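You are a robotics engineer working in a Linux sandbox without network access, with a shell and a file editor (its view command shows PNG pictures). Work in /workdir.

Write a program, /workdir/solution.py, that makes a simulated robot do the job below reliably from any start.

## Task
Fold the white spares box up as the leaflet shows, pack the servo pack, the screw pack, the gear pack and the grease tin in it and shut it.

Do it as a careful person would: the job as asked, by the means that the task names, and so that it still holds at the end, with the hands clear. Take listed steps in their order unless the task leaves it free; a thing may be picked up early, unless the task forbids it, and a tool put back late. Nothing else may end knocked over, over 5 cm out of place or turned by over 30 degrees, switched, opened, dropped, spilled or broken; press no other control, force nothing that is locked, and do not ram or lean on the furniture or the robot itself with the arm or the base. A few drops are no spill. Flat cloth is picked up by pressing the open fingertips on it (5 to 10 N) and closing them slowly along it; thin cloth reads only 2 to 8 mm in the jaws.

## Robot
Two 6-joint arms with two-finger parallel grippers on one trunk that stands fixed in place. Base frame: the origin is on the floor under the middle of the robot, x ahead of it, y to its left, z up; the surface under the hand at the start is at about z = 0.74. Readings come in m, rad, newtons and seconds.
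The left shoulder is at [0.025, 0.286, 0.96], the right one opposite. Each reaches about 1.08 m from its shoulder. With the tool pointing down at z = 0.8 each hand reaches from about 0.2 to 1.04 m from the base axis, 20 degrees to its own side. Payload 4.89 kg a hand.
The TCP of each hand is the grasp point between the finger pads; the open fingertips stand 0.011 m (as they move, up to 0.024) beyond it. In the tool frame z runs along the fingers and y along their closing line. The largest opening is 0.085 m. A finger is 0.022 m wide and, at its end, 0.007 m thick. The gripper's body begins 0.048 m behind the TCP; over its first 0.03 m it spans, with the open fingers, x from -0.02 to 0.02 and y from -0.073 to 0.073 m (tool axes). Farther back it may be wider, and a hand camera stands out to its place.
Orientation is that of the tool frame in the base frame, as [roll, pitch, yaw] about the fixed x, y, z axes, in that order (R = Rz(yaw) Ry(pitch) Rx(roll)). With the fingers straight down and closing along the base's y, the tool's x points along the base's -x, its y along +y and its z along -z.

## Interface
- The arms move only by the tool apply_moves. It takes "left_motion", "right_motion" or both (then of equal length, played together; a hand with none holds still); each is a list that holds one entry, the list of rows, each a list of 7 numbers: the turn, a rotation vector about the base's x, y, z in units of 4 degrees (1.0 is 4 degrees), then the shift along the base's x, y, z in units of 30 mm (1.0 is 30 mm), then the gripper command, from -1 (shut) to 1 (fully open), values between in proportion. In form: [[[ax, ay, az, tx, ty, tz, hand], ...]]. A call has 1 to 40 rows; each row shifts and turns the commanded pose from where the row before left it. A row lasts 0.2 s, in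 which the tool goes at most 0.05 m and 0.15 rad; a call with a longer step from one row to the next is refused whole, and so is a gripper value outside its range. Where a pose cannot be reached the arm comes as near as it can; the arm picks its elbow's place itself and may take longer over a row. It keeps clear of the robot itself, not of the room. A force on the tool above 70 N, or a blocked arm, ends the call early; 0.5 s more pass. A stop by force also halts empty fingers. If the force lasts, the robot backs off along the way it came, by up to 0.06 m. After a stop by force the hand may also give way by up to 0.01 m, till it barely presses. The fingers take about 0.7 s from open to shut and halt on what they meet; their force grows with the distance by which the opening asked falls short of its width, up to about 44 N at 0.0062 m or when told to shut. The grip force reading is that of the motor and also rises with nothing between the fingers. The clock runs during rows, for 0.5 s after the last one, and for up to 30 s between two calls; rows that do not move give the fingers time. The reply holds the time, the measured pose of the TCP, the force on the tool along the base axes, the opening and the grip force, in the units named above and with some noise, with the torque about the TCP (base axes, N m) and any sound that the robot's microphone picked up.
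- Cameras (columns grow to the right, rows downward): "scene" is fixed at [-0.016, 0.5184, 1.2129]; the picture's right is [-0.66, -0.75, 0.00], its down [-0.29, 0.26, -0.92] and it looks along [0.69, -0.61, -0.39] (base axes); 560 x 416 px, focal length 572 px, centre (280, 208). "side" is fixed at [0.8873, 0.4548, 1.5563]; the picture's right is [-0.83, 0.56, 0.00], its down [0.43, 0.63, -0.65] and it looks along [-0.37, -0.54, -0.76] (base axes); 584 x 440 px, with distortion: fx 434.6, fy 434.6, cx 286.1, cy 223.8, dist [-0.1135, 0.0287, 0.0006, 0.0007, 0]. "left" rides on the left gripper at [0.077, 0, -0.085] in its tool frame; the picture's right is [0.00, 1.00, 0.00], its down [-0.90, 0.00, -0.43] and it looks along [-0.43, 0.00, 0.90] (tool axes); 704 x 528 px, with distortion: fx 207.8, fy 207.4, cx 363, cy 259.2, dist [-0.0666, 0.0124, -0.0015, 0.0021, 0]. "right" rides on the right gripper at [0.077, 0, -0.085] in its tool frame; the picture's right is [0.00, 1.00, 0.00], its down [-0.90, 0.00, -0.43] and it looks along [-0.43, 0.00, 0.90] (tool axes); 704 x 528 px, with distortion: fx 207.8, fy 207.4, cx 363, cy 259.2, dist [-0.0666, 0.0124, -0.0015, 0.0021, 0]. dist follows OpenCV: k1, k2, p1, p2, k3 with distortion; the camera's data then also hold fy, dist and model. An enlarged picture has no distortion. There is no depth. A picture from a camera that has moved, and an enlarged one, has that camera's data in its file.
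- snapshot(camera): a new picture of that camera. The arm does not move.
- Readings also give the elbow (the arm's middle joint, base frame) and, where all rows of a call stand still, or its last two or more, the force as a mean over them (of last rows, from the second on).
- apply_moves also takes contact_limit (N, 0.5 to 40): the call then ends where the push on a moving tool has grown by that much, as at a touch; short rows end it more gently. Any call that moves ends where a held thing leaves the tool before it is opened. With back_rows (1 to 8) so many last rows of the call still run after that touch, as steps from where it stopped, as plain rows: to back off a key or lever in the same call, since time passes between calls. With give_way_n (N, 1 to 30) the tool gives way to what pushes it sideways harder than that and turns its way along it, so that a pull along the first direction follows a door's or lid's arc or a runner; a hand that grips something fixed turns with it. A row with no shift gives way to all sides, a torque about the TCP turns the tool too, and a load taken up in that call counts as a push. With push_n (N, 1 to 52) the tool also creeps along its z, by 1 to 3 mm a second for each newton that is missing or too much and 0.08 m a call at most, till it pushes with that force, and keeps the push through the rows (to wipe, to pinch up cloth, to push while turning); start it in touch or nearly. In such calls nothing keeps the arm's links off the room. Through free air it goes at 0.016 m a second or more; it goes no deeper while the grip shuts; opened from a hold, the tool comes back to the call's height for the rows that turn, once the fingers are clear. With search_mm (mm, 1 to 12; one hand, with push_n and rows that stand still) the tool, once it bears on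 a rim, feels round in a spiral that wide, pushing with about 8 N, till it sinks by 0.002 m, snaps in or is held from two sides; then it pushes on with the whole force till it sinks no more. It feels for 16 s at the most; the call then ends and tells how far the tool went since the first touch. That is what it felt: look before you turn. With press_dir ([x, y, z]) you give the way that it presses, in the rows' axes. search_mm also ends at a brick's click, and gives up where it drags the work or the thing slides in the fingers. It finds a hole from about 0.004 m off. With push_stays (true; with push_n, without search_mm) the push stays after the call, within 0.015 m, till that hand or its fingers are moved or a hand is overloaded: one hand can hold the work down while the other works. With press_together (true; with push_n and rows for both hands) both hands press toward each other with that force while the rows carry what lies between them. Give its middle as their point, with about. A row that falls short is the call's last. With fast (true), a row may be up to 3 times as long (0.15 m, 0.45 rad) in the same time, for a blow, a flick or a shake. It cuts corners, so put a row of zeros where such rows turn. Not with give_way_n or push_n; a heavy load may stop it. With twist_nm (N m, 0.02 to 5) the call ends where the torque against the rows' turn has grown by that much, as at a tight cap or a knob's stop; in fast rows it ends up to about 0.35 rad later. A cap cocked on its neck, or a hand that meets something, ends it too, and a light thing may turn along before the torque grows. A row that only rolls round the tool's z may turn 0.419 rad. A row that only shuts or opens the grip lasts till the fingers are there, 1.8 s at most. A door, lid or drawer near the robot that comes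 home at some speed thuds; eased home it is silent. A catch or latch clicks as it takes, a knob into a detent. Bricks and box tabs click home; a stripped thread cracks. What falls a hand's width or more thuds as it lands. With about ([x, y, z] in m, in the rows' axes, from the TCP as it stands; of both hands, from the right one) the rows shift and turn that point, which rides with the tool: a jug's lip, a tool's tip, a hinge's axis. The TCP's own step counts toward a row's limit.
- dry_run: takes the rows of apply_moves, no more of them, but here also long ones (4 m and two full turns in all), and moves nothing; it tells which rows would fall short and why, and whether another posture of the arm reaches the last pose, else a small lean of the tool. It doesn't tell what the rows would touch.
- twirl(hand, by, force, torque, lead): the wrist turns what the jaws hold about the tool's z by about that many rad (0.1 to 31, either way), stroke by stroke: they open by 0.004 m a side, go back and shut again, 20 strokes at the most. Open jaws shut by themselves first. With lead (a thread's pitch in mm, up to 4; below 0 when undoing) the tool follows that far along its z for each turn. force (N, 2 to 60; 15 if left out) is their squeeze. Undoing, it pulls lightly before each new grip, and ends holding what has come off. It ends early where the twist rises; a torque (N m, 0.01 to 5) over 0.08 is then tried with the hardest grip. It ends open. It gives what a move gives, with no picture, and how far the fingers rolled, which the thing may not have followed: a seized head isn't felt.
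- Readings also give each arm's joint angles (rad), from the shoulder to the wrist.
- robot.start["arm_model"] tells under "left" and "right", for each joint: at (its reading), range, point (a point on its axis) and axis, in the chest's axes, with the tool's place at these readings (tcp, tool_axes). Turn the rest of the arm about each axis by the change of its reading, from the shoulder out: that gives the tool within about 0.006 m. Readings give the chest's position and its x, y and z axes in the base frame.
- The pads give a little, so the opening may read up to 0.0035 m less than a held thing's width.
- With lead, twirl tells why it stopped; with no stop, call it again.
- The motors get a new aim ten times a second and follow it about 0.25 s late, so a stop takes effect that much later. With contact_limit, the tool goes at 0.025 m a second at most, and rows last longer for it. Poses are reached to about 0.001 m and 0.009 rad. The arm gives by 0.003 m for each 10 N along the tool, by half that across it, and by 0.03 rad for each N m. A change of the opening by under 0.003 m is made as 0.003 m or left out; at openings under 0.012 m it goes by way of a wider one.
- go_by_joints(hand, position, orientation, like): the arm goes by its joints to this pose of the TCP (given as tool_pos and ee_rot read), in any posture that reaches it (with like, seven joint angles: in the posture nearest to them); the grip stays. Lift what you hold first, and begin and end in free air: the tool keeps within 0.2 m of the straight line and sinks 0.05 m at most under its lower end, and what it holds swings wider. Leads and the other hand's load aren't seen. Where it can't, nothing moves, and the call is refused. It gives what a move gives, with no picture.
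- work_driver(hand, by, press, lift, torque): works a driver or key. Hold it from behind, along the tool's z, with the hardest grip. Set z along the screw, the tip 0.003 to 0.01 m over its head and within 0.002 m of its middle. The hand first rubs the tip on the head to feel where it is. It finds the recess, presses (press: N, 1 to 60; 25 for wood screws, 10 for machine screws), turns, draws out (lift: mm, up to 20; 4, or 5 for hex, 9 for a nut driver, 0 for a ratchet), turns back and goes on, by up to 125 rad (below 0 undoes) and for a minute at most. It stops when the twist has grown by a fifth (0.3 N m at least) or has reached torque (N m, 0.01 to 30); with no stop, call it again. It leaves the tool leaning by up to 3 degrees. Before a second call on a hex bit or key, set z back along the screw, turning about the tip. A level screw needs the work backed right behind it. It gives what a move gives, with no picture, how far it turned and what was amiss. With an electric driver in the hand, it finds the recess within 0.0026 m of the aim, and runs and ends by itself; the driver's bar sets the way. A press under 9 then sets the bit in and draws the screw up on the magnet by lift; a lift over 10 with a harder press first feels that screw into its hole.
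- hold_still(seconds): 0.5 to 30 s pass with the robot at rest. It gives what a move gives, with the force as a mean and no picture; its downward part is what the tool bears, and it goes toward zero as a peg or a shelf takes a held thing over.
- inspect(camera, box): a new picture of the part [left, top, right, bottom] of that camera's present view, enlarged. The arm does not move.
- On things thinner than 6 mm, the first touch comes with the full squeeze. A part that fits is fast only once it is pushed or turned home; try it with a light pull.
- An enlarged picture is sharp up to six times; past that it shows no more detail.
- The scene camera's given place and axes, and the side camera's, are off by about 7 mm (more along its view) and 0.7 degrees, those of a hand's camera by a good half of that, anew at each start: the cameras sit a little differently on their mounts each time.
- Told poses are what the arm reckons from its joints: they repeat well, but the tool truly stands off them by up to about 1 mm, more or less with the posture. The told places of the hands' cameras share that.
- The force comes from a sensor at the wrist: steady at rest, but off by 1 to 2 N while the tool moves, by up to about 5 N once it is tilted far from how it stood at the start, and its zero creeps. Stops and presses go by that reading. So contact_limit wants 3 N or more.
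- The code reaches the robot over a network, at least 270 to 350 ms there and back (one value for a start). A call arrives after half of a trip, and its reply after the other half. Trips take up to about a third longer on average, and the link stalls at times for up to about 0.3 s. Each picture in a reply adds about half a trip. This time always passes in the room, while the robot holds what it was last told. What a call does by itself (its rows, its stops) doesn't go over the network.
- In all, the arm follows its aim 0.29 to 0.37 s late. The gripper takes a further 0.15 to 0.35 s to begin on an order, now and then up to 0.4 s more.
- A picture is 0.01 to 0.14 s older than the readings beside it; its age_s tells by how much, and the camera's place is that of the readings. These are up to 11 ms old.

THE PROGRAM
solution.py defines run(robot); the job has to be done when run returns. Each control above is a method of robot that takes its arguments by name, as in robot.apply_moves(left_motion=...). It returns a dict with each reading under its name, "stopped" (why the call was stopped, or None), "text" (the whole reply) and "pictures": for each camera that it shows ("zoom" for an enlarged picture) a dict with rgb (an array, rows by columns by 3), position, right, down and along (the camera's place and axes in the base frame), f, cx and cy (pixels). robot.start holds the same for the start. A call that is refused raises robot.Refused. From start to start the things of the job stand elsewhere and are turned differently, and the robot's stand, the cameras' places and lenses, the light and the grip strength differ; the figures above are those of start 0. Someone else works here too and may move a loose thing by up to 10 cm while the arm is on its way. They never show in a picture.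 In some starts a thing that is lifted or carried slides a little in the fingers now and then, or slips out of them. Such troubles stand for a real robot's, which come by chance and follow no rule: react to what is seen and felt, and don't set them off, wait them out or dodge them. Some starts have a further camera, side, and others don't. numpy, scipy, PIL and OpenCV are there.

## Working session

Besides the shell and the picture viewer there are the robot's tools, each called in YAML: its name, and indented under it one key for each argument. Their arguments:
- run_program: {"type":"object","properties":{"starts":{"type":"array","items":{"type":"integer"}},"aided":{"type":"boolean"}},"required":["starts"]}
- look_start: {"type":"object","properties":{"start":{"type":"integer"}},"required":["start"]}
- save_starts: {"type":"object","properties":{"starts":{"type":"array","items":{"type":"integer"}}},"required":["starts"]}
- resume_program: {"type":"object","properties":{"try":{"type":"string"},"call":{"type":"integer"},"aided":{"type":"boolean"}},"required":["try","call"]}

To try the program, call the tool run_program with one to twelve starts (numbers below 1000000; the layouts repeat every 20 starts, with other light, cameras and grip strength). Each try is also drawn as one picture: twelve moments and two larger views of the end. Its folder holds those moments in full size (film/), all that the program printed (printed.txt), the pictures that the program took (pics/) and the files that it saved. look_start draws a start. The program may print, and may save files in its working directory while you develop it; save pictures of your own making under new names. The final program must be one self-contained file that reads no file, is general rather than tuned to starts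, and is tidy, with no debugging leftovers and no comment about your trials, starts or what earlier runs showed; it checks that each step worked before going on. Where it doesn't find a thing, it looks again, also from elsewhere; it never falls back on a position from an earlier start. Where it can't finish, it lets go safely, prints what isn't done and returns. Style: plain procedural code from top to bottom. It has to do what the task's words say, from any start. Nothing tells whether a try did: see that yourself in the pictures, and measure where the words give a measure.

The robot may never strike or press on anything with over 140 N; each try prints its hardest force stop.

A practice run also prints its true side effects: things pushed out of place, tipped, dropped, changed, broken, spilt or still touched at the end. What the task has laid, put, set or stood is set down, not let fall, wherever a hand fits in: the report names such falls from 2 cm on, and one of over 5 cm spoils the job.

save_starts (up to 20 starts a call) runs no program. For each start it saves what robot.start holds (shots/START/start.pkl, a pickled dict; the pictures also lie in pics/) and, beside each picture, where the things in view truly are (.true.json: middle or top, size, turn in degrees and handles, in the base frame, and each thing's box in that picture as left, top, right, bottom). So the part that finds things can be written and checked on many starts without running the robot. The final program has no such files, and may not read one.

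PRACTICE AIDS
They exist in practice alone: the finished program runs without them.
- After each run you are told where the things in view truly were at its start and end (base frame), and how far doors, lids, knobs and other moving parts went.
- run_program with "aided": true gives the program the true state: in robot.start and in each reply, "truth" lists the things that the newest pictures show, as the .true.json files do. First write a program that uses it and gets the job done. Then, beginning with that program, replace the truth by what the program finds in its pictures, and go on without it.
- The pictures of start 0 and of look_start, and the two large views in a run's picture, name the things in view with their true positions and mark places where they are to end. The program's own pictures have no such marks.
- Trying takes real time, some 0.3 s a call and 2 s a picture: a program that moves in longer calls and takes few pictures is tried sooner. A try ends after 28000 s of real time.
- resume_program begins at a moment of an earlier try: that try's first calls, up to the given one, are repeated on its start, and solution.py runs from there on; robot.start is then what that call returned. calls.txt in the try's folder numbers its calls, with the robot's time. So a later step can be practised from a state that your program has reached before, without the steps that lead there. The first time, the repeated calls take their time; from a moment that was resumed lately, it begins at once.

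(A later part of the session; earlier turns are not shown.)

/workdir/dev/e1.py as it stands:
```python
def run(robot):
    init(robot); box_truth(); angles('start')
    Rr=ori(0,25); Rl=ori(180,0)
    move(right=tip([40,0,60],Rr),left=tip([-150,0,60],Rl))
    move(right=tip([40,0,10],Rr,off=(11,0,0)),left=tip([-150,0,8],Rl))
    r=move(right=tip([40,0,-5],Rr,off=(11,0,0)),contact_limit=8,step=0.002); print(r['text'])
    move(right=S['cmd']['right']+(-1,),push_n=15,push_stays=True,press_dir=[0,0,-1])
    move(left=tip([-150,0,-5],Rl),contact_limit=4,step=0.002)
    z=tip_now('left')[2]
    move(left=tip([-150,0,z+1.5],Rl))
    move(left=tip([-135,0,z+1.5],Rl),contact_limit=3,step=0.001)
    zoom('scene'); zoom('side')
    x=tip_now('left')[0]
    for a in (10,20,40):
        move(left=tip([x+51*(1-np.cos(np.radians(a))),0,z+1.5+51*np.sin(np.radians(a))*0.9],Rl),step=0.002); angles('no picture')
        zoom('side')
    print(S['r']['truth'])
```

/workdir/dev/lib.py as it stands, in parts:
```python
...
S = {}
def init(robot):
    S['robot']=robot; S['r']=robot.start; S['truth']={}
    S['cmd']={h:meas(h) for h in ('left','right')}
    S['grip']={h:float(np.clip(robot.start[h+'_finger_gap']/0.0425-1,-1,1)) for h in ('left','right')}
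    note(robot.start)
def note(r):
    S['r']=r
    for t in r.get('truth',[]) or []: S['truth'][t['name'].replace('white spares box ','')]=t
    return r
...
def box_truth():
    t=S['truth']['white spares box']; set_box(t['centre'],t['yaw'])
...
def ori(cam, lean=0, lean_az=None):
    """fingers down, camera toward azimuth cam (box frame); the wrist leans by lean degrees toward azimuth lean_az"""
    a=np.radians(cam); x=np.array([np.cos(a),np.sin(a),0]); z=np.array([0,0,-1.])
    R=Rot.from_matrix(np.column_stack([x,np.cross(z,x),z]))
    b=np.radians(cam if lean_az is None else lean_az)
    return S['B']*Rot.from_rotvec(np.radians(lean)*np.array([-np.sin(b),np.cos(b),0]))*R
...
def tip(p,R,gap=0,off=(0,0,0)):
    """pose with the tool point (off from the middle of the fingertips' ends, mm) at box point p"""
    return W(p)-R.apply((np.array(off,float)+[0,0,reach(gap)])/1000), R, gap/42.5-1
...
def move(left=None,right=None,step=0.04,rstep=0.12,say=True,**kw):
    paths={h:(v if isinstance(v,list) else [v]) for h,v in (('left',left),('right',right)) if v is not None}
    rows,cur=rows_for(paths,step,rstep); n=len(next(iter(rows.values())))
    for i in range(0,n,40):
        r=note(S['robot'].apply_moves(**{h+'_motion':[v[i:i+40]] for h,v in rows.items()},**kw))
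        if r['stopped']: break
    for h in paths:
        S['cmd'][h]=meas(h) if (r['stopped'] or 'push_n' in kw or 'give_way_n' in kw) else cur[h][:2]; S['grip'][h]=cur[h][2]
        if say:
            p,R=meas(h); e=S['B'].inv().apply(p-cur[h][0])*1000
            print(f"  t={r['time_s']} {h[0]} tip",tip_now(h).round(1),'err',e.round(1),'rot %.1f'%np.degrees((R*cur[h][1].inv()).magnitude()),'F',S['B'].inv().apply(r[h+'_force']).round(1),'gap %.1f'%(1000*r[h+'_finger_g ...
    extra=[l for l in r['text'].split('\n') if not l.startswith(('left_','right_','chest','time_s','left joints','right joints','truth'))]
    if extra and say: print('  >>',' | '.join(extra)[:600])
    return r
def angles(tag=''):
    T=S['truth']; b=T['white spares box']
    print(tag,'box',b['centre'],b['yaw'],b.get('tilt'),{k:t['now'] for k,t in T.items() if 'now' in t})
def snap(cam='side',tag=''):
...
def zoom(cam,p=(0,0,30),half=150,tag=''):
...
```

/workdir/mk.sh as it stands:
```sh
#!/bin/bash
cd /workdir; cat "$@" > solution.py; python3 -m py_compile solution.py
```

```bash
cd /workdir; python3 - <<'E'
s=open('dev/lib.py').read()
s=s.replace("    S['r']=r\n    for t in","    if 'left_tool_pos' in r: S['r']=r\n    for t in")
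s=s.replace("r['stopped'] or '')","(r['stopped'] or '')[:75])")
s=s.replace("'right joints','truth')","'right joints','truth','stopped in')")
s=s.replace("'left joints','right joints'","'left joints','right joints'")
s=s.replace("def angles(tag=''):\n    T=S['truth']; b=T['white spares box']\n    print(tag,'box',b['centre'],b['yaw'],b.get('tilt'),{k:t['now'] for k,t in T.items() if 'now' in t})",
"def angles(tag=''):\n    T=S['truth']; b=T['white spares box']\n    print(tag,'box',b['centre'],b['yaw'],b.get('tilt'),' '.join('%s=%.0f'%(''.join(w[0] for w in k.split()) if k not in('lid','lid flap') else k.split()[-1],t['now']) for k,t in sorted(T.items()) if 'now' in t))")
open('dev/lib.py','w').write(s)
E
cat runs/004_start4/printed.txt | head -50
sed -i "s/; print(r\['text'\])//; s/    print(S\['r'\]\['truth'\])//" dev/e1.py; ./mk.sh dev/lib.py dev/e1.py
```

```text
start box [0.596, 0.05, 0.741] -87.0 0 {'left front ear': -0.0, 'right front ear': -0.0, 'left side': -0.0, 'right side': -0.0, 'left back ear': 0.0, 'right back ear': 0.0, 'front wall': -0.0, 'wall top': -0.0, 'inner wall': -0.0, 'back wall': -0.0}
  t=3.7 l tip [-150.4   -0.7   59.9] err [-0.4 -0.6 -0.1] rot 0.2 F [-0.6  0.1  0.3] gap 0.0 
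  t=3.7 r tip [40.1 -0.3 59.8] err [ 0.1 -0.3 -0.2] rot 0.2 F [-0.3 -0.9 -0.1] gap 0.0 
  t=5.1 l tip [-150.1   -0.5    7.7] err [-0.2 -0.4 -0.3] rot 0.3 F [-0.6  0.8 -0.1] gap 0.0 
  t=5.1 r tip [30.4 -0.3 14.8] err [ 0.4 -0.3  0.1] rot 0.1 F [-0.6 -1.3 -0.5] gap 0.0 
  t=7.4 r tip [30.2 -0.   7.3] err [ 0.2 -0.   7.6] rot 0.1 F [-0.6 -1.4  1.2] gap 0.0 stopped in row 7 (right hand): the force on the tool changed by as much as was asked; the commanded pose now lies on the row's line, as far along as the tool got
  >> stopped in row 7 (right hand): the force on the tool changed by as much as was asked; the commanded pose now lies on the row's line, as far along as the tool got
time_s: 7.4
left_tool_pos: [0.5877, 0.1999, 0.7721]
left_ee_rot: [-3.14, 0.005, 1.625]
left_force: [0.8, 0.6, 0.2]
left_torque: [-0.09, 0.12, 0.0]
left_finger_gap: 0.0
left_finger_force: 15.5
left_joint angles: [0.155, 0.536, 0.0, 1.951, 2.487, 1.566, -1.36]
left_elbow: [0.2729, 0.3788, 1.3251]
right_tool_pos: [0.5981, 0.0096, 0.7692]
right_ee_rot: [-3.141, 0.438, -1.518]
right_force: [-1.4, 0.5, 1.2]
right_torque: [-0.02, -0.19, -0.04]
right_finger_gap: 0.0
right_finger_force: 9.8
right_joint angles: [0.328, 0.71, 0.0, 1.761, 2.597, 1.15, -1.267]
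right_elbow: [0.32, -0.324, 1.2818]
right joints allow a turn about the tool's z of: [4.189, -1.745]
chest position: [-0.0001, -0.0, 0.96]
chest axes: [[1.0, 0.0, 0.0], [0.0, 1.0, 0.0], [0.0, 0.0, 1.0]]
stopped in row 7 (right hand): the force on the tool changed by as much as was asked; the commanded pose now lies on the row's line, as far along as the tool got
  t=8.6 r tip [30.2  0.   6.9] err [ 0.1 -0.  -0.4] rot 0.1 F [ 0.4 -3.9 12.8] gap 0.0 
  t=10.8 l tip [-150.2   -1.5   -0.2] err [-0.3 -1.5  4.8] rot 0.3 F [-0.1  0.6  0.2] gap 0.0 stopped in row 7 (left hand): the force on the tool changed by as much as was asked; the commanded pose now lies on the row's line, as far along as the tool got
  >> stopped in row 7 (left hand): the force on the tool changed by as much as was asked; the commanded pose now lies on the row's line, as far along as the tool got
  t=12.0 l tip [-149.7    0.5    1.4] err [0.2 0.5 0.1] rot 0.3 F [-0.1  0.1  0.4] gap 0.0 
  t=14.6 l tip [-144.1    0.9    1.6] err [-9.2  0.8  0.3] rot 0.2 F [-1.7  0.8 -0.1] gap 0.0 stopped in row 9 (left hand): the force on the tool changed by as much as was asked; the commanded pose now lies on the row's line, as far along as the tool got
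  >> stopped in row 9 (left hand): the force on the tool changed by as much as was asked; the commanded pose now lies on the row's line, as far along as the tool got
 box [0.597, 0.05, 0.741] -87.0 0 {'left side': 0.2, 'right side': 0.0, 'left front ear': -0.0, 'left back ear': 0.0, 'back wall': 0.0, 'front wall': 0.0, 'right back ear': 0.0, 'right front ear': 0.0, 'wall top': -0.0, 'inner wall': -0.0}
 box [0.597, 0.05, 0.741] -87.0 0 {'left side': 0.2, 'right side': 0.0, 'left front ear': -0.0, 'left back ear': 0.0, 'back wall': 0.0, 'front wall': 0.0, 'right back ear': 0.0, 'right front ear': 0.0, 'wall top': -0.0, 'inner wall': -0.0}
Traceback (most recent call last):
  File "solution.py", line 92, in run
    x=tip_now('left')[0]
      ~~~~~~~^^^^^^^^
  File "solution.py", line 35, in tip_now
    p,R=meas(h); return Bx(p+R.apply((np.array(off,float)+[0,0,reach(S['r'][h+'_finger_gap']*1000)])/1000))
        ~~~~^^^
  File "solution.py", line 15, in meas
    r=S['r']; return np.array(r[h+'_tool_pos']), Rot.from_euler('xyz',r[h+'_ee_rot'])
                              ~^^^^^^^^^^^^^^^
```

run_program:
  starts: [4]
  aided: true

```text
start 4: the program ran to its end; ended at 24 s after 15 calls; force stops 0; side effects: wb box is still touched; picture: runs/005_start4/film.png
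truly, at the start (base frame, m): white spares box middle [0.596, 0.05, 0.741], turned -87.0 degrees; servo pack middle [0.601, 0.328, 0.75], turned -13.0 degrees; white spares box inside top [0.598, 0.05, 0.743], turned -87.0 degrees; screw pack middle [0.611, -0.168, 0.748], turned -135.0 degrees; gear pack middle [0.594, 0.233, 0.748], turned -25.0 degrees; grease tin middle [0.792, -0.189, 0.748], turned -159.0 degrees; white spares box left front ear middle [0.504, 0.153, 0.741], turned to -0.0 degrees (shut 90.0, open 0.0); white spares box right front ear middle [0.514, -0.06, 0.741], turned to -0.0 degrees (shut 90.0, open 0.0); white spares box left side middle [0.592, 0.157, 0.741], turned to -0.0 degrees (shut 90.0, open 0.0); white spares box right side middle [0.601, -0.057, 0.741], turned to -0.0 degrees (shut 90.0, open 0.0); white spares box left back ear middle [0.678, 0.161, 0.741], turned to 0.0 degrees (shut 90.0, open 0.0); white spares box right back ear middle [0.688, -0.053, 0.741], turned to 0.0 degrees (shut 90.0, open 0.0); white spares box front wall middle [0.509, 0.046, 0.741], turned to -0.0 degrees (shut 90.0, open 0.0); white spares box wall top middle [0.48, 0.045, 0.741], turned to -0.0 degrees (shut 90.0, open 0.0); white spares box inner wall middle [0.452, 0.044, 0.741], turned to -0.0 degrees (shut 90.0, open 0.0); white spares box back wall middle [0.684, 0.054, 0.741], turned to -0.0 degrees (shut 90.0, open 0.0)
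truly, at the end (base frame, m): white spares box middle [0.597, 0.05, 0.741], turned -87.0 degrees; servo pack middle [0.601, 0.328, 0.75], turned -13.0 degrees; white spares box inside top [0.598, 0.05, 0.743], turned -87.0 degrees; screw pack middle [0.611, -0.168, 0.748], turned -135.0 degrees; gear pack middle [0.594, 0.233, 0.748], turned -25.0 degrees; grease tin middle [0.792, -0.189, 0.748], turned -159.0 degrees; white spares box left side middle [0.592, 0.157, 0.742], turned to 0.3 degrees (shut 90.0, open 0.0); white spares box right side middle [0.602, -0.057, 0.741], turned to 0.0 degrees (shut 90.0, open 0.0); white spares box back wall middle [0.684, 0.054, 0.741], turned to 0.0 degrees (shut 90.0, open 0.0); white spares box front wall middle [0.509, 0.046, 0.741], turned to 0.0 degrees (shut 90.0, open 0.0); white spares box left front ear middle [0.504, 0.153, 0.742], turned to -0.0 degrees (shut 90.0, open 0.0); white spares box left back ear middle [0.678, 0.161, 0.742], turned to 0.0 degrees (shut 90.0, open 0.0); white spares box right back ear middle [0.688, -0.053, 0.741], turned to 0.0 degrees (shut 90.0, open 0.0); white spares box right front ear middle [0.514, -0.06, 0.742], turned to 0.0 degrees (shut 90.0, open 0.0); white spares box wall top middle [0.481, 0.045, 0.742], turned to -0.0 degrees (shut 90.0, open 0.0); white spares box inner wall middle [0.452, 0.044, 0.742], turned to -0.0 degrees (shut 90.0, open 0.0)
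truly, parts that move: white spares box left front ear turns from 90 (shut) to 0 (open) degrees: -0 at the start, -0 to -0 on the way, -0 at the end; white spares box right front ear turns from 90 (shut) to 0 (open) degrees: -0 at the start, -0 to -0 on the way, 0 at the end; white spares box left side turns from 90 (shut) to 0 (open) degrees: -0 at the start, -0 to 0.3 on the way, 0.3 at the end; white spares box right side turns from 90 (shut) to 0 (open) degrees: -0 at the start, -0 to -0 on the way, 0 at the end; white spares box left back ear turns from 90 (shut) to 0 (open) degrees: 0 at the start, 0 to 0 on the way, 0 at the end; white spares box right back ear turns from 90 (shut) to 0 (open) degrees: 0 at the start, 0 to 0 on the way, 0 at the end; white spares box front wall turns from 90 (shut) to 0 (open) degrees: -0 at the start, -0 to -0 on the way, 0 at the end; white spares box wall top turns from 90 (shut) to 0 (open) degrees: -0 at the start, -0 to -0 on the way, -0 at the end
start box [0.596, 0.05, 0.741] -87.0 0 bw=-0 fw=-0 iw=-0 lbe=0 lfe=-0 ls=-0 rbe=0 rfe=-0 rs=-0 wt=-0
  t=3.7 l tip [-150.4   -0.7   59.9] err [-0.4 -0.6 -0.1] rot 0.2 F [-0.6  0.1  0.3] gap 0.0 
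  t=3.7 r tip [40.1 -0.3 59.8] err [ 0.1 -0.3 -0.2] rot 0.2 F [-0.3 -0.9 -0.1] gap 0.0 
  t=5.1 l tip [-150.1   -0.5    7.7] err [-0.2 -0.4 -0.3] rot 0.3 F [-0.6  0.8 -0.1] gap 0.0 
  t=5.1 r tip [30.4 -0.3 14.8] err [ 0.4 -0.3  0.1] rot 0.1 F [-0.6 -1.3 -0.5] gap 0.0 
  t=7.4 r tip [30.2 -0.   7.3] err [ 0.2 -0.   7.6] rot 0.1 F [-0.6 -1.4  1.2] gap 0.0 stopped in row 7 (right hand): the force on the tool changed by as much as 
  t=8.6 r tip [30.2  0.   6.9] err [ 0.1 -0.  -0.4] rot 0.1 F [ 0.4 -3.9 12.8] gap 0.0 
  t=10.8 l tip [-150.2   -1.5   -0.2] err [-0.3 -1.5  4.8] rot 0.3 F [-0.1  0.6  0.2] gap 0.0 stopped in row 7 (left hand): the force on the tool changed by as much as w
  t=12.0 l tip [-149.7    0.5    1.4] err [0.2 0.5 0.1] rot 0.3 F [-0.1  0.1  0.4] gap 0.0 
  t=14.6 l tip [-144.1    0.9    1.6] err [-9.2  0.8  0.3] rot 0.2 F [-1.7  0.8 -0.1] gap 0.0 stopped in row 9 (left hand): the force on the tool changed by as much as w
 box [0.597, 0.05, 0.741] -87.0 0 bw=0 fw=0 iw=-0 lbe=0 lfe=-0 ls=0 rbe=0 rfe=0 rs=0 wt=-0
 box [0.597, 0.05, 0.741] -87.0 0 bw=0 fw=0 iw=-0 lbe=0 lfe=-0 ls=0 rbe=0 rfe=0 rs=0 wt=-0
  t=17.4 l tip [-143.8    0.4    9. ] err [-0.4  0.4 -0.3] rot 0.4 F [-0.5  0.8 -0.6] gap 0.0 
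no picture box [0.597, 0.05, 0.741] -87.0 0 bw=0 fw=0 iw=-0 lbe=0 lfe=-0 ls=0 rbe=0 rfe=0 rs=0 wt=-0
 box [0.597, 0.05, 0.741] -87.0 0 bw=0 fw=0 iw=-0 lbe=0 lfe=-0 ls=0 rbe=0 rfe=0 rs=0 wt=-0
  t=20.0 l tip [-141.2   -0.4   16.4] err [-0.  -0.4 -0.6] rot 0.4 F [-0.6 -0.1 -0.3] gap 0.0 
no picture box [0.597, 0.05, 0.741] -87.0 0 bw=0 fw=0 iw=-0 lbe=0 lfe=-0 ls=0 rbe=0 rfe=0 rs=0 wt=-0
 box [0.597, 0.05, 0.741] -87.0 0 bw=0 fw=0 iw=-0 lbe=0 lfe=-0 ls=0 rbe=0 rfe=0 rs=0 wt=-0
  t=23.3 l tip [-132.3    0.2   29.7] err [-0.   0.2 -1.1] rot 0.4 F [-0.4  0.2 -0.5] gap 0.0 
no picture box [0.597, 0.05, 0.741] -87.0 0 bw=0 fw=0 iw=-0 lbe=0 lfe=-0 ls=0 rbe=0 rfe=0 rs=0 wt=-0
 box [0.597, 0.05, 0.741] -87.0 0 bw=0 fw=0 iw=-0 lbe=0 lfe=-0 ls=0 rbe=0 rfe=0 rs=0 wt=-0
```

```bash
cd /workdir; cat > mo.py <<'E'
import sys,glob,cv2,numpy as np
# mo.py run [cols] [width] [picture numbers...]
d=sorted(glob.glob('/workdir/runs/%03d*'%int(sys.argv[1])))[0] if sys.argv[1].isdigit() else sys.argv[1]
cols=int(sys.argv[2]) if len(sys.argv)>2 else 3; w=int(sys.argv[3]) if len(sys.argv)>3 else 480
fs=[f for f in sorted(glob.glob(d+'/pics/*.png')) if '/000_' not in f]
if len(sys.argv)>4:
    idx=[]
    for a in sys.argv[4:]:
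        if ':' in a:
            idx+=list(range(len(fs)))[slice(*[int(x) if x else None for x in a.split(':')])]
        else: idx.append(int(a))
    fs=[fs[i] for i in idx]
ims=[]
for f in fs:
    im=cv2.imread(f); im=cv2.resize(im,(w,w*3//4),interpolation=cv2.INTER_AREA)
    g=np.percentile(im,99); im=np.clip(255*(im/g)**0.75,0,255).astype(np.uint8)
    cv2.putText(im,f.split('/')[-1][:-4],(4,16),0,.5,(0,0,255),1); ims.append(im)
while len(ims)%cols: ims.append(ims[0]*0)
cv2.imwrite('/workdir/m.png',np.vstack([np.hstack(ims[i:i+cols]) for i in range(0,len(ims),cols)])); print(len(fs))
E
python3 mo.py 5 2 560 0 1
cat > dev/e1.py <<'E'
def run(robot):
    init(robot); box_truth(); angles('start')
    Rr=ori(0,25); Rl=ori(180,0)
    move(right=tip([40,0,60],Rr),left=tip([-150,0,60],Rl),say=False)
    move(right=tip([40,0,6],Rr,off=(11,0,0)),left=tip([-150,0,8],Rl),say=False)
    move(right=S['cmd']['right']+(-1,),push_n=20,push_stays=True,press_dir=[0,0,-1])
    move(left=tip([-147,0,0.8],Rl))
    inw=S['B'].apply([1,0,0]).tolist()
    move(left=[S['cmd']['left']+(-1,)]*2,push_n=6,press_dir=inw)
    for dz in (3,5,8,10):
        p,R=S['cmd']['left']
        move(left=(p+[0,0,dz/1000],R,-1),push_n=6,press_dir=inw,step=0.001)
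        zoom('side',(-100,0,20),100)
E
./mk.sh dev/lib.py dev/e1.py
```

```text
2
```

View /workdir/m.png

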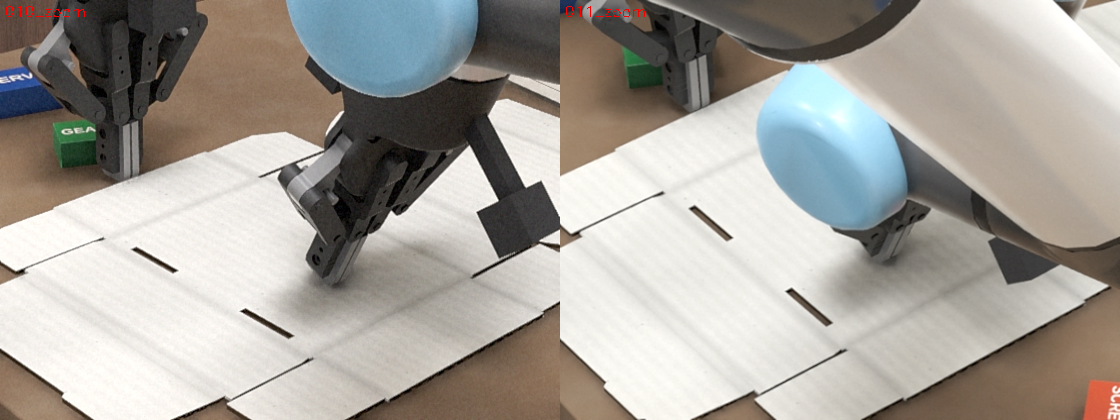

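run_program:
  starts: [4]
  aided: true

```text
start 4: the program ran to its end; ended at 21 s after 13 calls; force stops 0; side effects: wb box is still touched; picture: runs/006_start4/film.png
truly, at the start (base frame, m): white spares box middle [0.596, 0.05, 0.741], turned -87.0 degrees; servo pack middle [0.601, 0.328, 0.75], turned -13.0 degrees; white spares box inside top [0.598, 0.05, 0.743], turned -87.0 degrees; screw pack middle [0.611, -0.168, 0.748], turned -135.0 degrees; gear pack middle [0.594, 0.233, 0.748], turned -25.0 degrees; grease tin middle [0.792, -0.189, 0.748], turned -159.0 degrees; white spares box left front ear middle [0.504, 0.153, 0.741], turned to -0.0 degrees (shut 90.0, open 0.0); white spares box right front ear middle [0.514, -0.06, 0.741], turned to -0.0 degrees (shut 90.0, open 0.0); white spares box left side middle [0.592, 0.157, 0.741], turned to -0.0 degrees (shut 90.0, open 0.0); white spares box right side middle [0.601, -0.057, 0.741], turned to -0.0 degrees (shut 90.0, open 0.0); white spares box left back ear middle [0.678, 0.161, 0.741], turned to 0.0 degrees (shut 90.0, open 0.0); white spares box right back ear middle [0.688, -0.053, 0.741], turned to 0.0 degrees (shut 90.0, open 0.0); white spares box front wall middle [0.509, 0.046, 0.741], turned to -0.0 degrees (shut 90.0, open 0.0); white spares box wall top middle [0.48, 0.045, 0.741], turned to -0.0 degrees (shut 90.0, open 0.0); white spares box inner wall middle [0.452, 0.044, 0.741], turned to -0.0 degrees (shut 90.0, open 0.0); white spares box back wall middle [0.684, 0.054, 0.741], turned to -0.0 degrees (shut 90.0, open 0.0)
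truly, at the end (base frame, m): white spares box middle [0.597, 0.05, 0.741], turned -87.0 degrees; servo pack middle [0.601, 0.328, 0.75], turned -13.0 degrees; white spares box inside top [0.599, 0.05, 0.743], turned -87.0 degrees; screw pack middle [0.611, -0.168, 0.748], turned -135.0 degrees; gear pack middle [0.594, 0.233, 0.748], turned -25.0 degrees; grease tin middle [0.792, -0.189, 0.748], turned -159.0 degrees; white spares box left side middle [0.592, 0.157, 0.741], turned to 0.0 degrees (shut 90.0, open 0.0); white spares box right side middle [0.602, -0.057, 0.741], turned to 0.1 degrees (shut 90.0, open 0.0); white spares box left front ear middle [0.505, 0.153, 0.742], turned to -0.0 degrees (shut 90.0, open 0.0); white spares box front wall middle [0.51, 0.046, 0.742], turned to 0.0 degrees (shut 90.0, open 0.0); white spares box back wall middle [0.684, 0.054, 0.741], turned to 0.1 degrees (shut 90.0, open 0.0); white spares box left back ear middle [0.679, 0.161, 0.742], turned to 0.0 degrees (shut 90.0, open 0.0); white spares box right back ear middle [0.688, -0.053, 0.742], turned to 0.1 degrees (shut 90.0, open 0.0); white spares box right front ear middle [0.514, -0.061, 0.742], turned to 0.0 degrees (shut 90.0, open 0.0); white spares box wall top middle [0.481, 0.045, 0.742], turned to -0.0 degrees (shut 90.0, open 0.0); white spares box inner wall middle [0.452, 0.044, 0.742], turned to -0.0 degrees (shut 90.0, open 0.0)
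truly, parts that move: white spares box left front ear turns from 90 (shut) to 0 (open) degrees: -0 at the start, -0 to -0 on the way, -0 at the end; white spares box right front ear turns from 90 (shut) to 0 (open) degrees: -0 at the start, -0 to -0 on the way, 0 at the end; white spares box left side turns from 90 (shut) to 0 (open) degrees: -0 at the start, -0 to 7.1 on the way, 0 at the end; white spares box right side turns from 90 (shut) to 0 (open) degrees: -0 at the start, -0 to 0.1 on the way, 0.1 at the end; white spares box left back ear turns from 90 (shut) to 0 (open) degrees: 0 at the start, 0 to 0 on the way, 0 at the end; white spares box right back ear turns from 90 (shut) to 0 (open) degrees: 0 at the start, 0 to 0.1 on the way, 0.1 at the end; white spares box front wall turns from 90 (shut) to 0 (open) degrees: -0 at the start, -0 to -0 on the way, 0 at the end; white spares box wall top turns from 90 (shut) to 0 (open) degrees: -0 at the start, -0 to -0 on the way, -0 at the end
start box [0.596, 0.05, 0.741] -87.0 0 bw=-0 fw=-0 iw=-0 lbe=0 lfe=-0 ls=-0 rbe=0 rfe=-0 rs=-0 wt=-0
  t=6.3 r tip [30.2 -0.1  7.1] err [ 0.3 -0.1 -3.6] rot 0.2 F [-0.9 -2.3  5.3] gap 0.0 
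  t=7.5 l tip [-147.1   -0.9    1.7] err [-0.2 -0.9  0.9] rot 0.3 F [-0.9 -0.1  0.4] gap 0.0 
  t=8.9 l tip [-144.4   -0.4    1.6] err [ 2.5 -0.4  0.8] rot 0.3 F [-0.6  0.5 -0.5] gap 0.0 
  t=10.7 l tip [-143.9   -0.2    4. ] err [ 0.6  0.3 -0.6] rot 0.3 F [-4.2  1.7 -0.7] gap 0.0 
 box [0.597, 0.05, 0.741] -87.0 0 bw=0 fw=0 iw=-0 lbe=0 lfe=-0 ls=3 rbe=0 rfe=0 rs=0 wt=-0
  t=13.4 l tip [-143.5   -0.8    8.3] err [ 0.5 -0.6 -0.7] rot 0.1 F [-6.4  0.8 -1.9] gap 0.0 
 box [0.597, 0.05, 0.741] -87.0 0 bw=0 fw=0 iw=-0 lbe=0 lfe=-0 ls=7 rbe=0 rfe=0 rs=0 wt=-0
  t=16.7 l tip [-139.2   -0.8   17.1] err [ 4.1 -0.   0.8] rot 0.4 F [-0.5  0.3  0.2] gap 0.0 
 box [0.597, 0.05, 0.741] -87.0 0 bw=0 fw=0 iw=-0 lbe=0 lfe=-0 ls=0 rbe=0 rfe=0 rs=0 wt=-0
  t=20.4 l tip [-123.1   -0.9   27.1] err [16.1 -0.1  0. ] rot 0.0 F [-0.1  0.5 -0.1] gap 0.0 
 box [0.597, 0.05, 0.741] -87.0 0 bw=0 fw=0 iw=-0 lbe=0 lfe=-0 ls=0 rbe=0 rfe=0 rs=0 wt=-0
```

```bash
cd /workdir; cat > dev/e1.py <<'E'
def hold(h): return S['cmd'][h]+(S['grip'][h],)
def run(robot):
    init(robot); box_truth(); angles('start')
    Rr=ori(0,25); Rl=ori(180,0)
    move(right=tip([40,0,60],Rr),left=tip([-145,0,60],Rl),say=False)
    move(right=tip([40,0,6],Rr,off=(11,0,0)),left=tip([-147,0,8],Rl),say=False)
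    move(right=tip([40,0,-6],Rr,off=(11,0,0)),left=tip([-147,0,-1],Rl),step=0.003)
    inw=S['B'].apply([1,0,0]).tolist()
    move(left=tip([-143,0,-0.8],Rl),step=0.001)
    move(left=tip([-142,0,-0.8],Rl),step=0.001)
    print(S['r']['right_force'])
    a0=0
    for a1 in (8,16,30,50,70,90):
        path=[tip([-142+51*(1-np.cos(np.radians(a))),0,-0.5+51*np.sin(np.radians(a))],Rl) for a in np.arange(a0+2,a1+1,2)]
        move(left=path); a0=a1
        zoom('scene',(-100,0,20),100)
    move(left=tip([-150,0,50],Rl),step=0.005)
    zoom('scene',(-100,0,20),100)
    robot.hold_still(seconds=10)
    zoom('scene',(-100,0,20),100)
E
./mk.sh dev/lib.py dev/e1.py
```

```text
(no output)
```

run_program:
  starts: [4]
  aided: true

```text
start 4: the program ran to its end; ended at 44 s after 21 calls; force stops 0; side effects: wb box is still touched; picture: runs/007_start4/film.png
truly, at the start (base frame, m): white spares box middle [0.596, 0.05, 0.741], turned -87.0 degrees; servo pack middle [0.601, 0.328, 0.75], turned -13.0 degrees; white spares box inside top [0.598, 0.05, 0.743], turned -87.0 degrees; screw pack middle [0.611, -0.168, 0.748], turned -135.0 degrees; gear pack middle [0.594, 0.233, 0.748], turned -25.0 degrees; grease tin middle [0.792, -0.189, 0.748], turned -159.0 degrees; white spares box left front ear middle [0.504, 0.153, 0.741], turned to -0.0 degrees (shut 90.0, open 0.0); white spares box right front ear middle [0.514, -0.06, 0.741], turned to -0.0 degrees (shut 90.0, open 0.0); white spares box left side middle [0.592, 0.157, 0.741], turned to -0.0 degrees (shut 90.0, open 0.0); white spares box right side middle [0.601, -0.057, 0.741], turned to -0.0 degrees (shut 90.0, open 0.0); white spares box left back ear middle [0.678,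 0.161, 0.741], turned to 0.0 degrees (shut 90.0, open 0.0); white spares box right back ear middle [0.688, -0.053, 0.741], turned to 0.0 degrees (shut 90.0, open 0.0); white spares box front wall middle [0.509, 0.046, 0.741], turned to -0.0 degrees (shut 90.0, open 0.0); white spares box wall top middle [0.48, 0.045, 0.741], turned to -0.0 degrees (shut 90.0, open 0.0); white spares box inner wall middle [0.452, 0.044, 0.741], turned to -0.0 degrees (shut 90.0, open 0.0); white spares box back wall middle [0.684, 0.054, 0.741], turned to -0.0 degrees (shut 90.0, open 0.0)
truly, at the end (base frame, m): white spares box middle [0.597, 0.05, 0.741], turned -87.0 degrees; servo pack middle [0.601, 0.328, 0.75], turned -13.0 degrees; white spares box inside top [0.599, 0.05, 0.743], turned -87.0 degrees; screw pack middle [0.611, -0.168, 0.748], turned -135.0 degrees; gear pack middle [0.594, 0.233, 0.748], turned -25.0 degrees; grease tin middle [0.792, -0.189, 0.748], turned -159.0 degrees; white spares box right side middle [0.602, -0.057, 0.741], turned to 0.1 degrees (shut 90.0, open 0.0); white spares box left side middle [0.592, 0.152, 0.757], turned to 37.2 degrees (shut 90.0, open 0.0); white spares box front wall middle [0.51, 0.046, 0.742], turned to 0.0 degrees (shut 90.0, open 0.0); white spares box back wall middle [0.684, 0.054, 0.741], turned to 0.1 degrees (shut 90.0, open 0.0); white spares box left front ear middle [0.505, 0.147, 0.757], turned to -0.0 degrees (shut 90.0, open 0.0); white spares box right back ear middle [0.689, -0.053, 0.742], turned to 0.1 degrees (shut 90.0, open 0.0); white spares box right front ear middle [0.515, -0.061, 0.742], turned to 0.0 degrees (shut 90.0, open 0.0); white spares box left back ear middle [0.679, 0.156, 0.757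], turned to 0.0 degrees (shut 90.0, open 0.0); white spares box wall top middle [0.481, 0.044, 0.742], turned to -0.0 degrees (shut 90.0, open 0.0); white spares box inner wall middle [0.453, 0.043, 0.742], turned to -0.0 degrees (shut 90.0, open 0.0)
truly, parts that move: white spares box left front ear turns from 90 (shut) to 0 (open) degrees: -0 at the start, -0 to -0 on the way, -0 at the end; white spares box right front ear turns from 90 (shut) to 0 (open) degrees: -0 at the start, -0 to -0 on the way, 0 at the end; white spares box left side turns from 90 (shut) to 0 (open) degrees: -0 at the start, -0 to 70.6 on the way, 37.2 at the end; white spares box right side turns from 90 (shut) to 0 (open) degrees: -0 at the start, -0 to 0.1 on the way, 0.1 at the end; white spares box left back ear turns from 90 (shut) to 0 (open) degrees: 0 at the start, 0 to 0 on the way, 0 at the end; white spares box right back ear turns from 90 (shut) to 0 (open) degrees: 0 at the start, 0 to 0.1 on the way, 0.1 at the end; white spares box front wall turns from 90 (shut) to 0 (open) degrees: -0 at the start, -0 to -0 on the way, 0 at the end; white spares box wall top turns from 90 (shut) to 0 (open) degrees: -0 at the start, -0 to -0 on the way, -0 at the end
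start box [0.596, 0.05, 0.741] -87.0 0 bw=-0 fw=-0 iw=-0 lbe=0 lfe=-0 ls=-0 rbe=0 rfe=-0 rs=-0 wt=-0
  t=7.1 l tip [-146.9   -0.7   -0. ] err [ 0.1 -0.7  1. ] rot 0.2 F [0.2 0.4 0.8] gap 0.0 
  t=7.1 r tip [30.2 -0.   6.7] err [ 0.3 -0.   8. ] rot 0.2 F [-0.2 -6.  17.3] gap 0.0 
  t=9.1 l tip [-144.2   -1.1   -0.3] err [-1.2 -1.2  0.5] rot 0.1 F [-4.5  1.1  2.4] gap 0.0 
  t=10.5 l tip [-144.1   -1.1   -0.3] err [-2.1 -1.1  0.5] rot 0.2 F [-6.4 -0.8  3.4] gap 0.0 
[-5.8, -0.4, 17.7]
  t=12.3 l tip [-143.2   -1.4    5.6] err [-1.6 -1.4 -1. ] rot 0.4 F [-6.   2.1 -1.2] gap 0.0 
 box [0.597, 0.05, 0.741] -87.0 0 bw=0 fw=0 iw=-0 lbe=0 lfe=-0 ls=7 rbe=0 rfe=0 rs=0 wt=-0
  t=14.6 l tip [-142.3   -1.4   12. ] err [-2.1 -1.4 -1.6] rot 0.3 F [-6.4  1.6 -2.5] gap 0.0 
 box [0.597, 0.05, 0.741] -87.0 0 bw=0 fw=0 iw=-0 lbe=0 lfe=-0 ls=13 rbe=0 rfe=0 rs=0 wt=-0
  t=17.5 l tip [-137.6   -1.6   25. ] err [-2.3 -1.6 -0. ] rot 0.4 F [-8.   0.7  0.3] gap 0.0 
 box [0.597, 0.05, 0.741] -87.0 0 bw=0 fw=0 iw=-0 lbe=0 lfe=-0 ls=28 rbe=0 rfe=0 rs=0 wt=-0
  t=21.0 l tip [-126.1   -1.3   39.3] err [-2.2 -1.3  0.7] rot 0.3 F [-7.  -0.9  3.2] gap 0.0 
 box [0.597, 0.05, 0.741] -87.0 0 bw=0 fw=0 iw=-0 lbe=0 lfe=-0 ls=49 rbe=0 rfe=0 rs=0 wt=-0
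  t=24.5 l tip [-109.1   -1.2   49. ] err [-0.6 -1.2  1.6] rot 0.1 F [-4.4 -0.5  3.7] gap 0.0 
 box [0.597, 0.05, 0.741] -87.0 0 bw=0 fw=0 iw=-0 lbe=0 lfe=-0 ls=71 rbe=0 rfe=0 rs=0 wt=-0
  t=28.0 l tip [-90.   -1.1  50.7] err [ 0.9 -1.1  0.2] rot 0.1 F [-0.2  0.6  0.2] gap 0.0 
 box [0.597, 0.05, 0.741] -87.0 0 bw=0 fw=0 iw=-0 lbe=0 lfe=-0 ls=37 rbe=0 rfe=0 rs=0 wt=-0
  t=31.9 l tip [-149.1   -1.6   51.2] err [ 0.8 -1.6  1.2] rot 0.1 F [0.1 0.5 0.4] gap 0.0 
 box [0.597, 0.05, 0.741] -87.0 0 bw=0 fw=0 iw=-0 lbe=0 lfe=-0 ls=37 rbe=0 rfe=0 rs=0 wt=-0
 box [0.597, 0.05, 0.741] -87.0 0 bw=0 fw=0 iw=-0 lbe=0 lfe=-0 ls=37 rbe=0 rfe=0 rs=0 wt=-0
```

```bash
cd /workdir; python3 - <<'E'
s=open('dev/lib.py').read()
s=s.replace("""    S['robot']=robot; S['r']=robot.start; S['truth']={}
""","""    S['robot']=robot; S['r']=robot.start; S['truth']={}
    if 'left_tool_pos' not in robot.start: S['r']=robot.hold_still(seconds=0.5)
""").replace("np.clip(robot.start[h+'_finger_gap']","np.clip(S['r'][h+'_finger_gap']").replace("    note(robot.start)\n","    note(robot.start)\n    if 'white spares box' not in S['truth']: note(robot.snapshot(camera='scene'))\n")
s+='''
def hold(h): return S['cmd'][h]+(S['grip'][h],)
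def cs(a): return np.cos(np.radians(a)), np.sin(np.radians(a))
'''
open('dev/lib.py','w').write(s)
E
cat > dev/e1.py <<'E'
def run(robot):
    init(robot); box_truth(); angles('start')
    Rl=ori(180,0)
    def at(a):
        c,s=cs(a)
        if a<=90: return tip([-81.5-51*c-1.5*s,0,min(30,51*s-8)],Rl,off=(-11,0,0))
        return tip([-81.5-35*c-1.5*s,0,1.5+35*s-1.5*c],Rl,off=(-11,0,0))
    move(left=[tip([-150,0,20],Rl)],say=False)
    for top in (90,110,125,140,160):
        move(left=[at(a) for a in range(40,top+1,5)]+[at(top)]*3)
        zoom('scene',(-100,0,20),100,'held')
        move(left=[at(a) for a in range(top,39,-10)],say=False)
        zoom('scene',(-100,0,20),100,'free')
E
./mk.sh dev/lib.py dev/e1.py
```

```text
(no output)
```

resume_program:
  try: "runs/007_start4"
  call: 20
  aided: true

```text
start 4: the program ran to its end; ended at 91 s after 22 calls; force stops 0; side effects: wb box is still touched; picture: runs/008_start4/film.png
truly, at the start (base frame, m): white spares box middle [0.596, 0.05, 0.741], turned -87.0 degrees; servo pack middle [0.601, 0.328, 0.75], turned -13.0 degrees; white spares box inside top [0.598, 0.05, 0.743], turned -87.0 degrees; screw pack middle [0.611, -0.168, 0.748], turned -135.0 degrees; gear pack middle [0.594, 0.233, 0.748], turned -25.0 degrees; grease tin middle [0.792, -0.189, 0.748], turned -159.0 degrees; white spares box left front ear middle [0.504, 0.153, 0.741], turned to -0.0 degrees (shut 90.0, open 0.0); white spares box right front ear middle [0.514, -0.06, 0.741], turned to -0.0 degrees (shut 90.0, open 0.0); white spares box left side middle [0.592, 0.157, 0.741], turned to -0.0 degrees (shut 90.0, open 0.0); white spares box right side middle [0.601, -0.057, 0.741], turned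 to -0.0 degrees (shut 90.0, open 0.0); white spares box left back ear middle [0.678, 0.161, 0.741], turned to 0.0 degrees (shut 90.0, open 0.0); white spares box right back ear middle [0.688, -0.053, 0.741], turned to 0.0 degrees (shut 90.0, open 0.0); white spares box front wall middle [0.509, 0.046, 0.741], turned to -0.0 degrees (shut 90.0, open 0.0); white spares box wall top middle [0.48, 0.045, 0.741], turned to -0.0 degrees (shut 90.0, open 0.0); white spares box inner wall middle [0.452, 0.044, 0.741], turned to -0.0 degrees (shut 90.0, open 0.0); white spares box back wall middle [0.684, 0.054, 0.741], turned to -0.0 degrees (shut 90.0, open 0.0)
truly, at the end (base frame, m): white spares box middle [0.598, 0.05, 0.741], turned -87.0 degrees; servo pack middle [0.601, 0.328, 0.75], turned -13.0 degrees; white spares box inside top [0.599, 0.05, 0.743], turned -87.0 degrees; screw pack middle [0.611, -0.168, 0.748], turned -135.0 degrees; gear pack middle [0.594, 0.233, 0.748], turned -25.0 degrees; grease tin middle [0.792, -0.189, 0.748], turned -159.0 degrees; white spares box left side middle [0.594, 0.133, 0.767], turned to 85.3 degrees (shut 90.0, open 0.0); white spares box right side middle [0.603, -0.057, 0.742], turned to 0.1 degrees (shut 90.0, open 0.0); white spares box left front ear middle [0.508, 0.14, 0.766], turned to -22.6 degrees (shut 90.0, open 0.0); white spares box left back ear middle [0.678, 0.148, 0.766], turned to -22.6 degrees (shut 90.0, open 0.0); white spares box front wall middle [0.51, 0.046, 0.741], turned to 0.0 degrees (shut 90.0, open 0.0); white spares box back wall middle [0.685, 0.054, 0.741], turned to 0.1 degrees (shut 90.0, open 0.0); white spares box right back ear middle [0.689, -0.053, 0.742], turned to 0.1 degrees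 (shut 90.0, open 0.0); white spares box right front ear middle [0.515, -0.061, 0.742], turned to 0.0 degrees (shut 90.0, open 0.0); white spares box wall top middle [0.482, 0.044, 0.742], turned to -0.0 degrees (shut 90.0, open 0.0); white spares box inner wall middle [0.453, 0.043, 0.742], turned to -0.0 degrees (shut 90.0, open 0.0)
truly, parts that move: white spares box left front ear turns from 90 (shut) to 0 (open) degrees: -0 at the start, -41.6 to -0 on the way, -22.6 at the end; white spares box right front ear turns from 90 (shut) to 0 (open) degrees: -0 at the start, -0 to -0 on the way, 0 at the end; white spares box left side turns from 90 (shut) to 0 (open) degrees: -0 at the start, -0 to 150.6 on the way, 85.3 at the end; white spares box right side turns from 90 (shut) to 0 (open) degrees: -0 at the start, -0 to 0.1 on the way, 0.1 at the end; white spares box left back ear turns from 90 (shut) to 0 (open) degrees: 0 at the start, -41.5 to 0 on the way, -22.6 at the end; white spares box right back ear turns from 90 (shut) to 0 (open) degrees: 0 at the start, 0 to 0.1 on the way, 0.1 at the end; white spares box front wall turns from 90 (shut) to 0 (open) degrees: -0 at the start, -0 to -0 on the way, 0 at the end; white spares box wall top turns from 90 (shut) to 0 (open) degrees: -0 at the start, -0 to -0 on the way, -0 at the end
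start box [0.597, 0.05, 0.741] -87.0 0 bw=0 fw=0 iw=-0 lbe=0 lfe=-0 ls=37 rbe=0 rfe=0 rs=0 wt=-0
  t=48.3 l tip [-94.5  -0.1  29.9] err [-0.5 -0.2 -0.1] rot 0.1 F [-1.7  1.1  1.3] gap 0.0 
held box [0.597, 0.05, 0.741] -87.0 0 bw=0 fw=0 iw=-0 lbe=0 lfe=-0 ls=90 rbe=0 rfe=0 rs=0 wt=-0
free box [0.597, 0.05, 0.741] -87.0 0 bw=0 fw=0 iw=-0 lbe=0 lfe=-0 ls=48 rbe=0 rfe=0 rs=0 wt=-0
  t=56.6 l tip [-82.8  -0.   34.7] err [-0.8  0.  -0.2] rot 0.1 F [-3.1 -0.7 -0.1] gap 0.0 
held box [0.597, 0.05, 0.741] -87.0 0 bw=0 fw=0 iw=-0 lbe=0 lfe=-0 ls=109 rbe=0 rfe=0 rs=0 wt=-0
free box [0.597, 0.05, 0.741] -87.0 0 bw=0 fw=0 iw=-0 lbe=0 lfe=-0 ls=58 rbe=0 rfe=0 rs=0 wt=-0
  t=65.5 l tip [-74.2   0.8  31.5] err [-0.6  0.8  0.5] rot 0.1 F [-1.8  1.   1.8] gap 0.0 
held box [0.597, 0.05, 0.741] -87.0 0 bw=0 fw=0 iw=-0 lbe=0 lfe=-0 ls=124 rbe=0 rfe=0 rs=0 wt=-0
free box [0.597, 0.05, 0.741] -87.0 0 bw=0 fw=0 iw=-0 lbe=0 lfe=-0 ls=68 rbe=0 rfe=0 rs=0 wt=-0
  t=75.3 l tip [-67.7   0.6  26.4] err [-1.   0.5  1.2] rot 0.1 F [-4.8  0.7  3.7] gap 0.0 
held box [0.597, 0.05, 0.741] -87.0 0 bw=0 fw=0 iw=-0 lbe=-5 lfe=-5 ls=137 rbe=0 rfe=0 rs=0 wt=-0
free box [0.597, 0.05, 0.741] -87.0 0 bw=0 fw=0 iw=-0 lbe=-1 lfe=-1 ls=77 rbe=0 rfe=0 rs=0 wt=-0
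  t=86.1 l tip [-63.    0.7  20.1] err [-2.8  0.7  5.2] rot 0.2 F [-10.3  -2.9  13.9] gap 0.0 
held box [0.598, 0.05, 0.741] -87.0 0 bw=0 fw=0 iw=-0 lbe=-42 lfe=-42 ls=151 rbe=0 rfe=0 rs=0 wt=-0
free box [0.598, 0.05, 0.741] -87.0 0 bw=0 fw=0 iw=-0 lbe=-23 lfe=-23 ls=85 rbe=0 rfe=0 rs=0 wt=-0
```

```bash
cd /workdir; cat >> dev/lib.py <<'E'
def lift_edge(h,hinge,out,L,top=46,bite=2.0,z0=-0.6):
    """hinge: (x,y) mm; out: azimuth pointing from the hinge to the free edge"""
    R=ori(out); u=np.array([*cs(out),0]); H=np.array([*hinge,0.])
    def at(r,z): return tip(H+u*r+[0,0,z],R,off=(-11,0,0))
    move(**{h:[at(L+5,60),at(L+5,8)]},say=False)
    move(**{h:[at(L+4,z0),at(L-bite,z0),at(L-bite,z0)]},step=0.003)
    move(**{h:[at(L*cs(a)[0]-bite,z0+L*cs(a)[1]) for a in np.arange(2,top+1,2)]})
def push_at(hinge,out,L,a,r=35):
    R=ori(out); u=np.array([*cs(out),0]); H=np.array([*hinge,0.]); c,s=cs(a)
    if a<=90: return tip(H+u*(L*c+1.5*s)+[0,0,min(r-3,max(3,L*s-10))],R,off=(-11,0,0))
    return tip(H+u*(r*c+1.5*s)+[0,0,1.5+r*s-1.5*c],R,off=(-11,0,0))
E
cat > dev/e1.py <<'E'
def run(robot):
    init(robot); box_truth(); angles('start')
    move(right=tip([250,0,250],ori(-90)),left=tip([0,0,250],ori(-90),85),say=False)
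    for y in (-60,60,160):
        move(left=tip([0,y,170],ori(-90,-15),85),say=False)
        robot.inspect(camera='left',box=[150,40,580,362])
    Rl=ori(180,25)
    move(left=[tip([-40,0,60],Rl),tip([-40,0,6],Rl,off=(11,0,0))],say=False)
    move(left=tip([-40,0,-6],Rl,off=(11,0,0)),step=0.003)
    lift_edge('right',(81.5,0),0,51.5)
    at=lambda a: push_at((81.5,0),0,51.5,a)
    move(right=[tip([150,0,35],ori(0)),tip([150,0,10],ori(0))],say=False)
    zoom('scene',(100,0,20),100,'free')
    for wait in (0,0,25):
        move(right=[at(a) for a in range(20,91,5)],say=False)
        if wait: r=robot.hold_still(seconds=wait); print(r['right_force'])
        zoom('scene',(100,0,20),100,'held')
        move(right=[at(a) for a in range(90,19,-10)],say=False)
        zoom('scene',(100,0,20),100,'free')
    r=robot.hold_still(seconds=20); print(r['right_force'])
    zoom('scene',(100,0,20),100,'free')
    for z in (25,12,4):
        move(right=[tip([160,0,70],ori(0)),tip([115,0,70],ori(0),off=(11,0,0)),tip([115,0,z],ori(0),off=(11,0,0))],step=0.01)
        zoom('scene',(100,0,20),100,'held')
        move(right=[tip([115,0,70],ori(0),off=(11,0,0))],say=False)
        zoom('scene',(100,0,20),100,'free')
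E
./mk.sh dev/lib.py dev/e1.py
```

```text
(no output)
```

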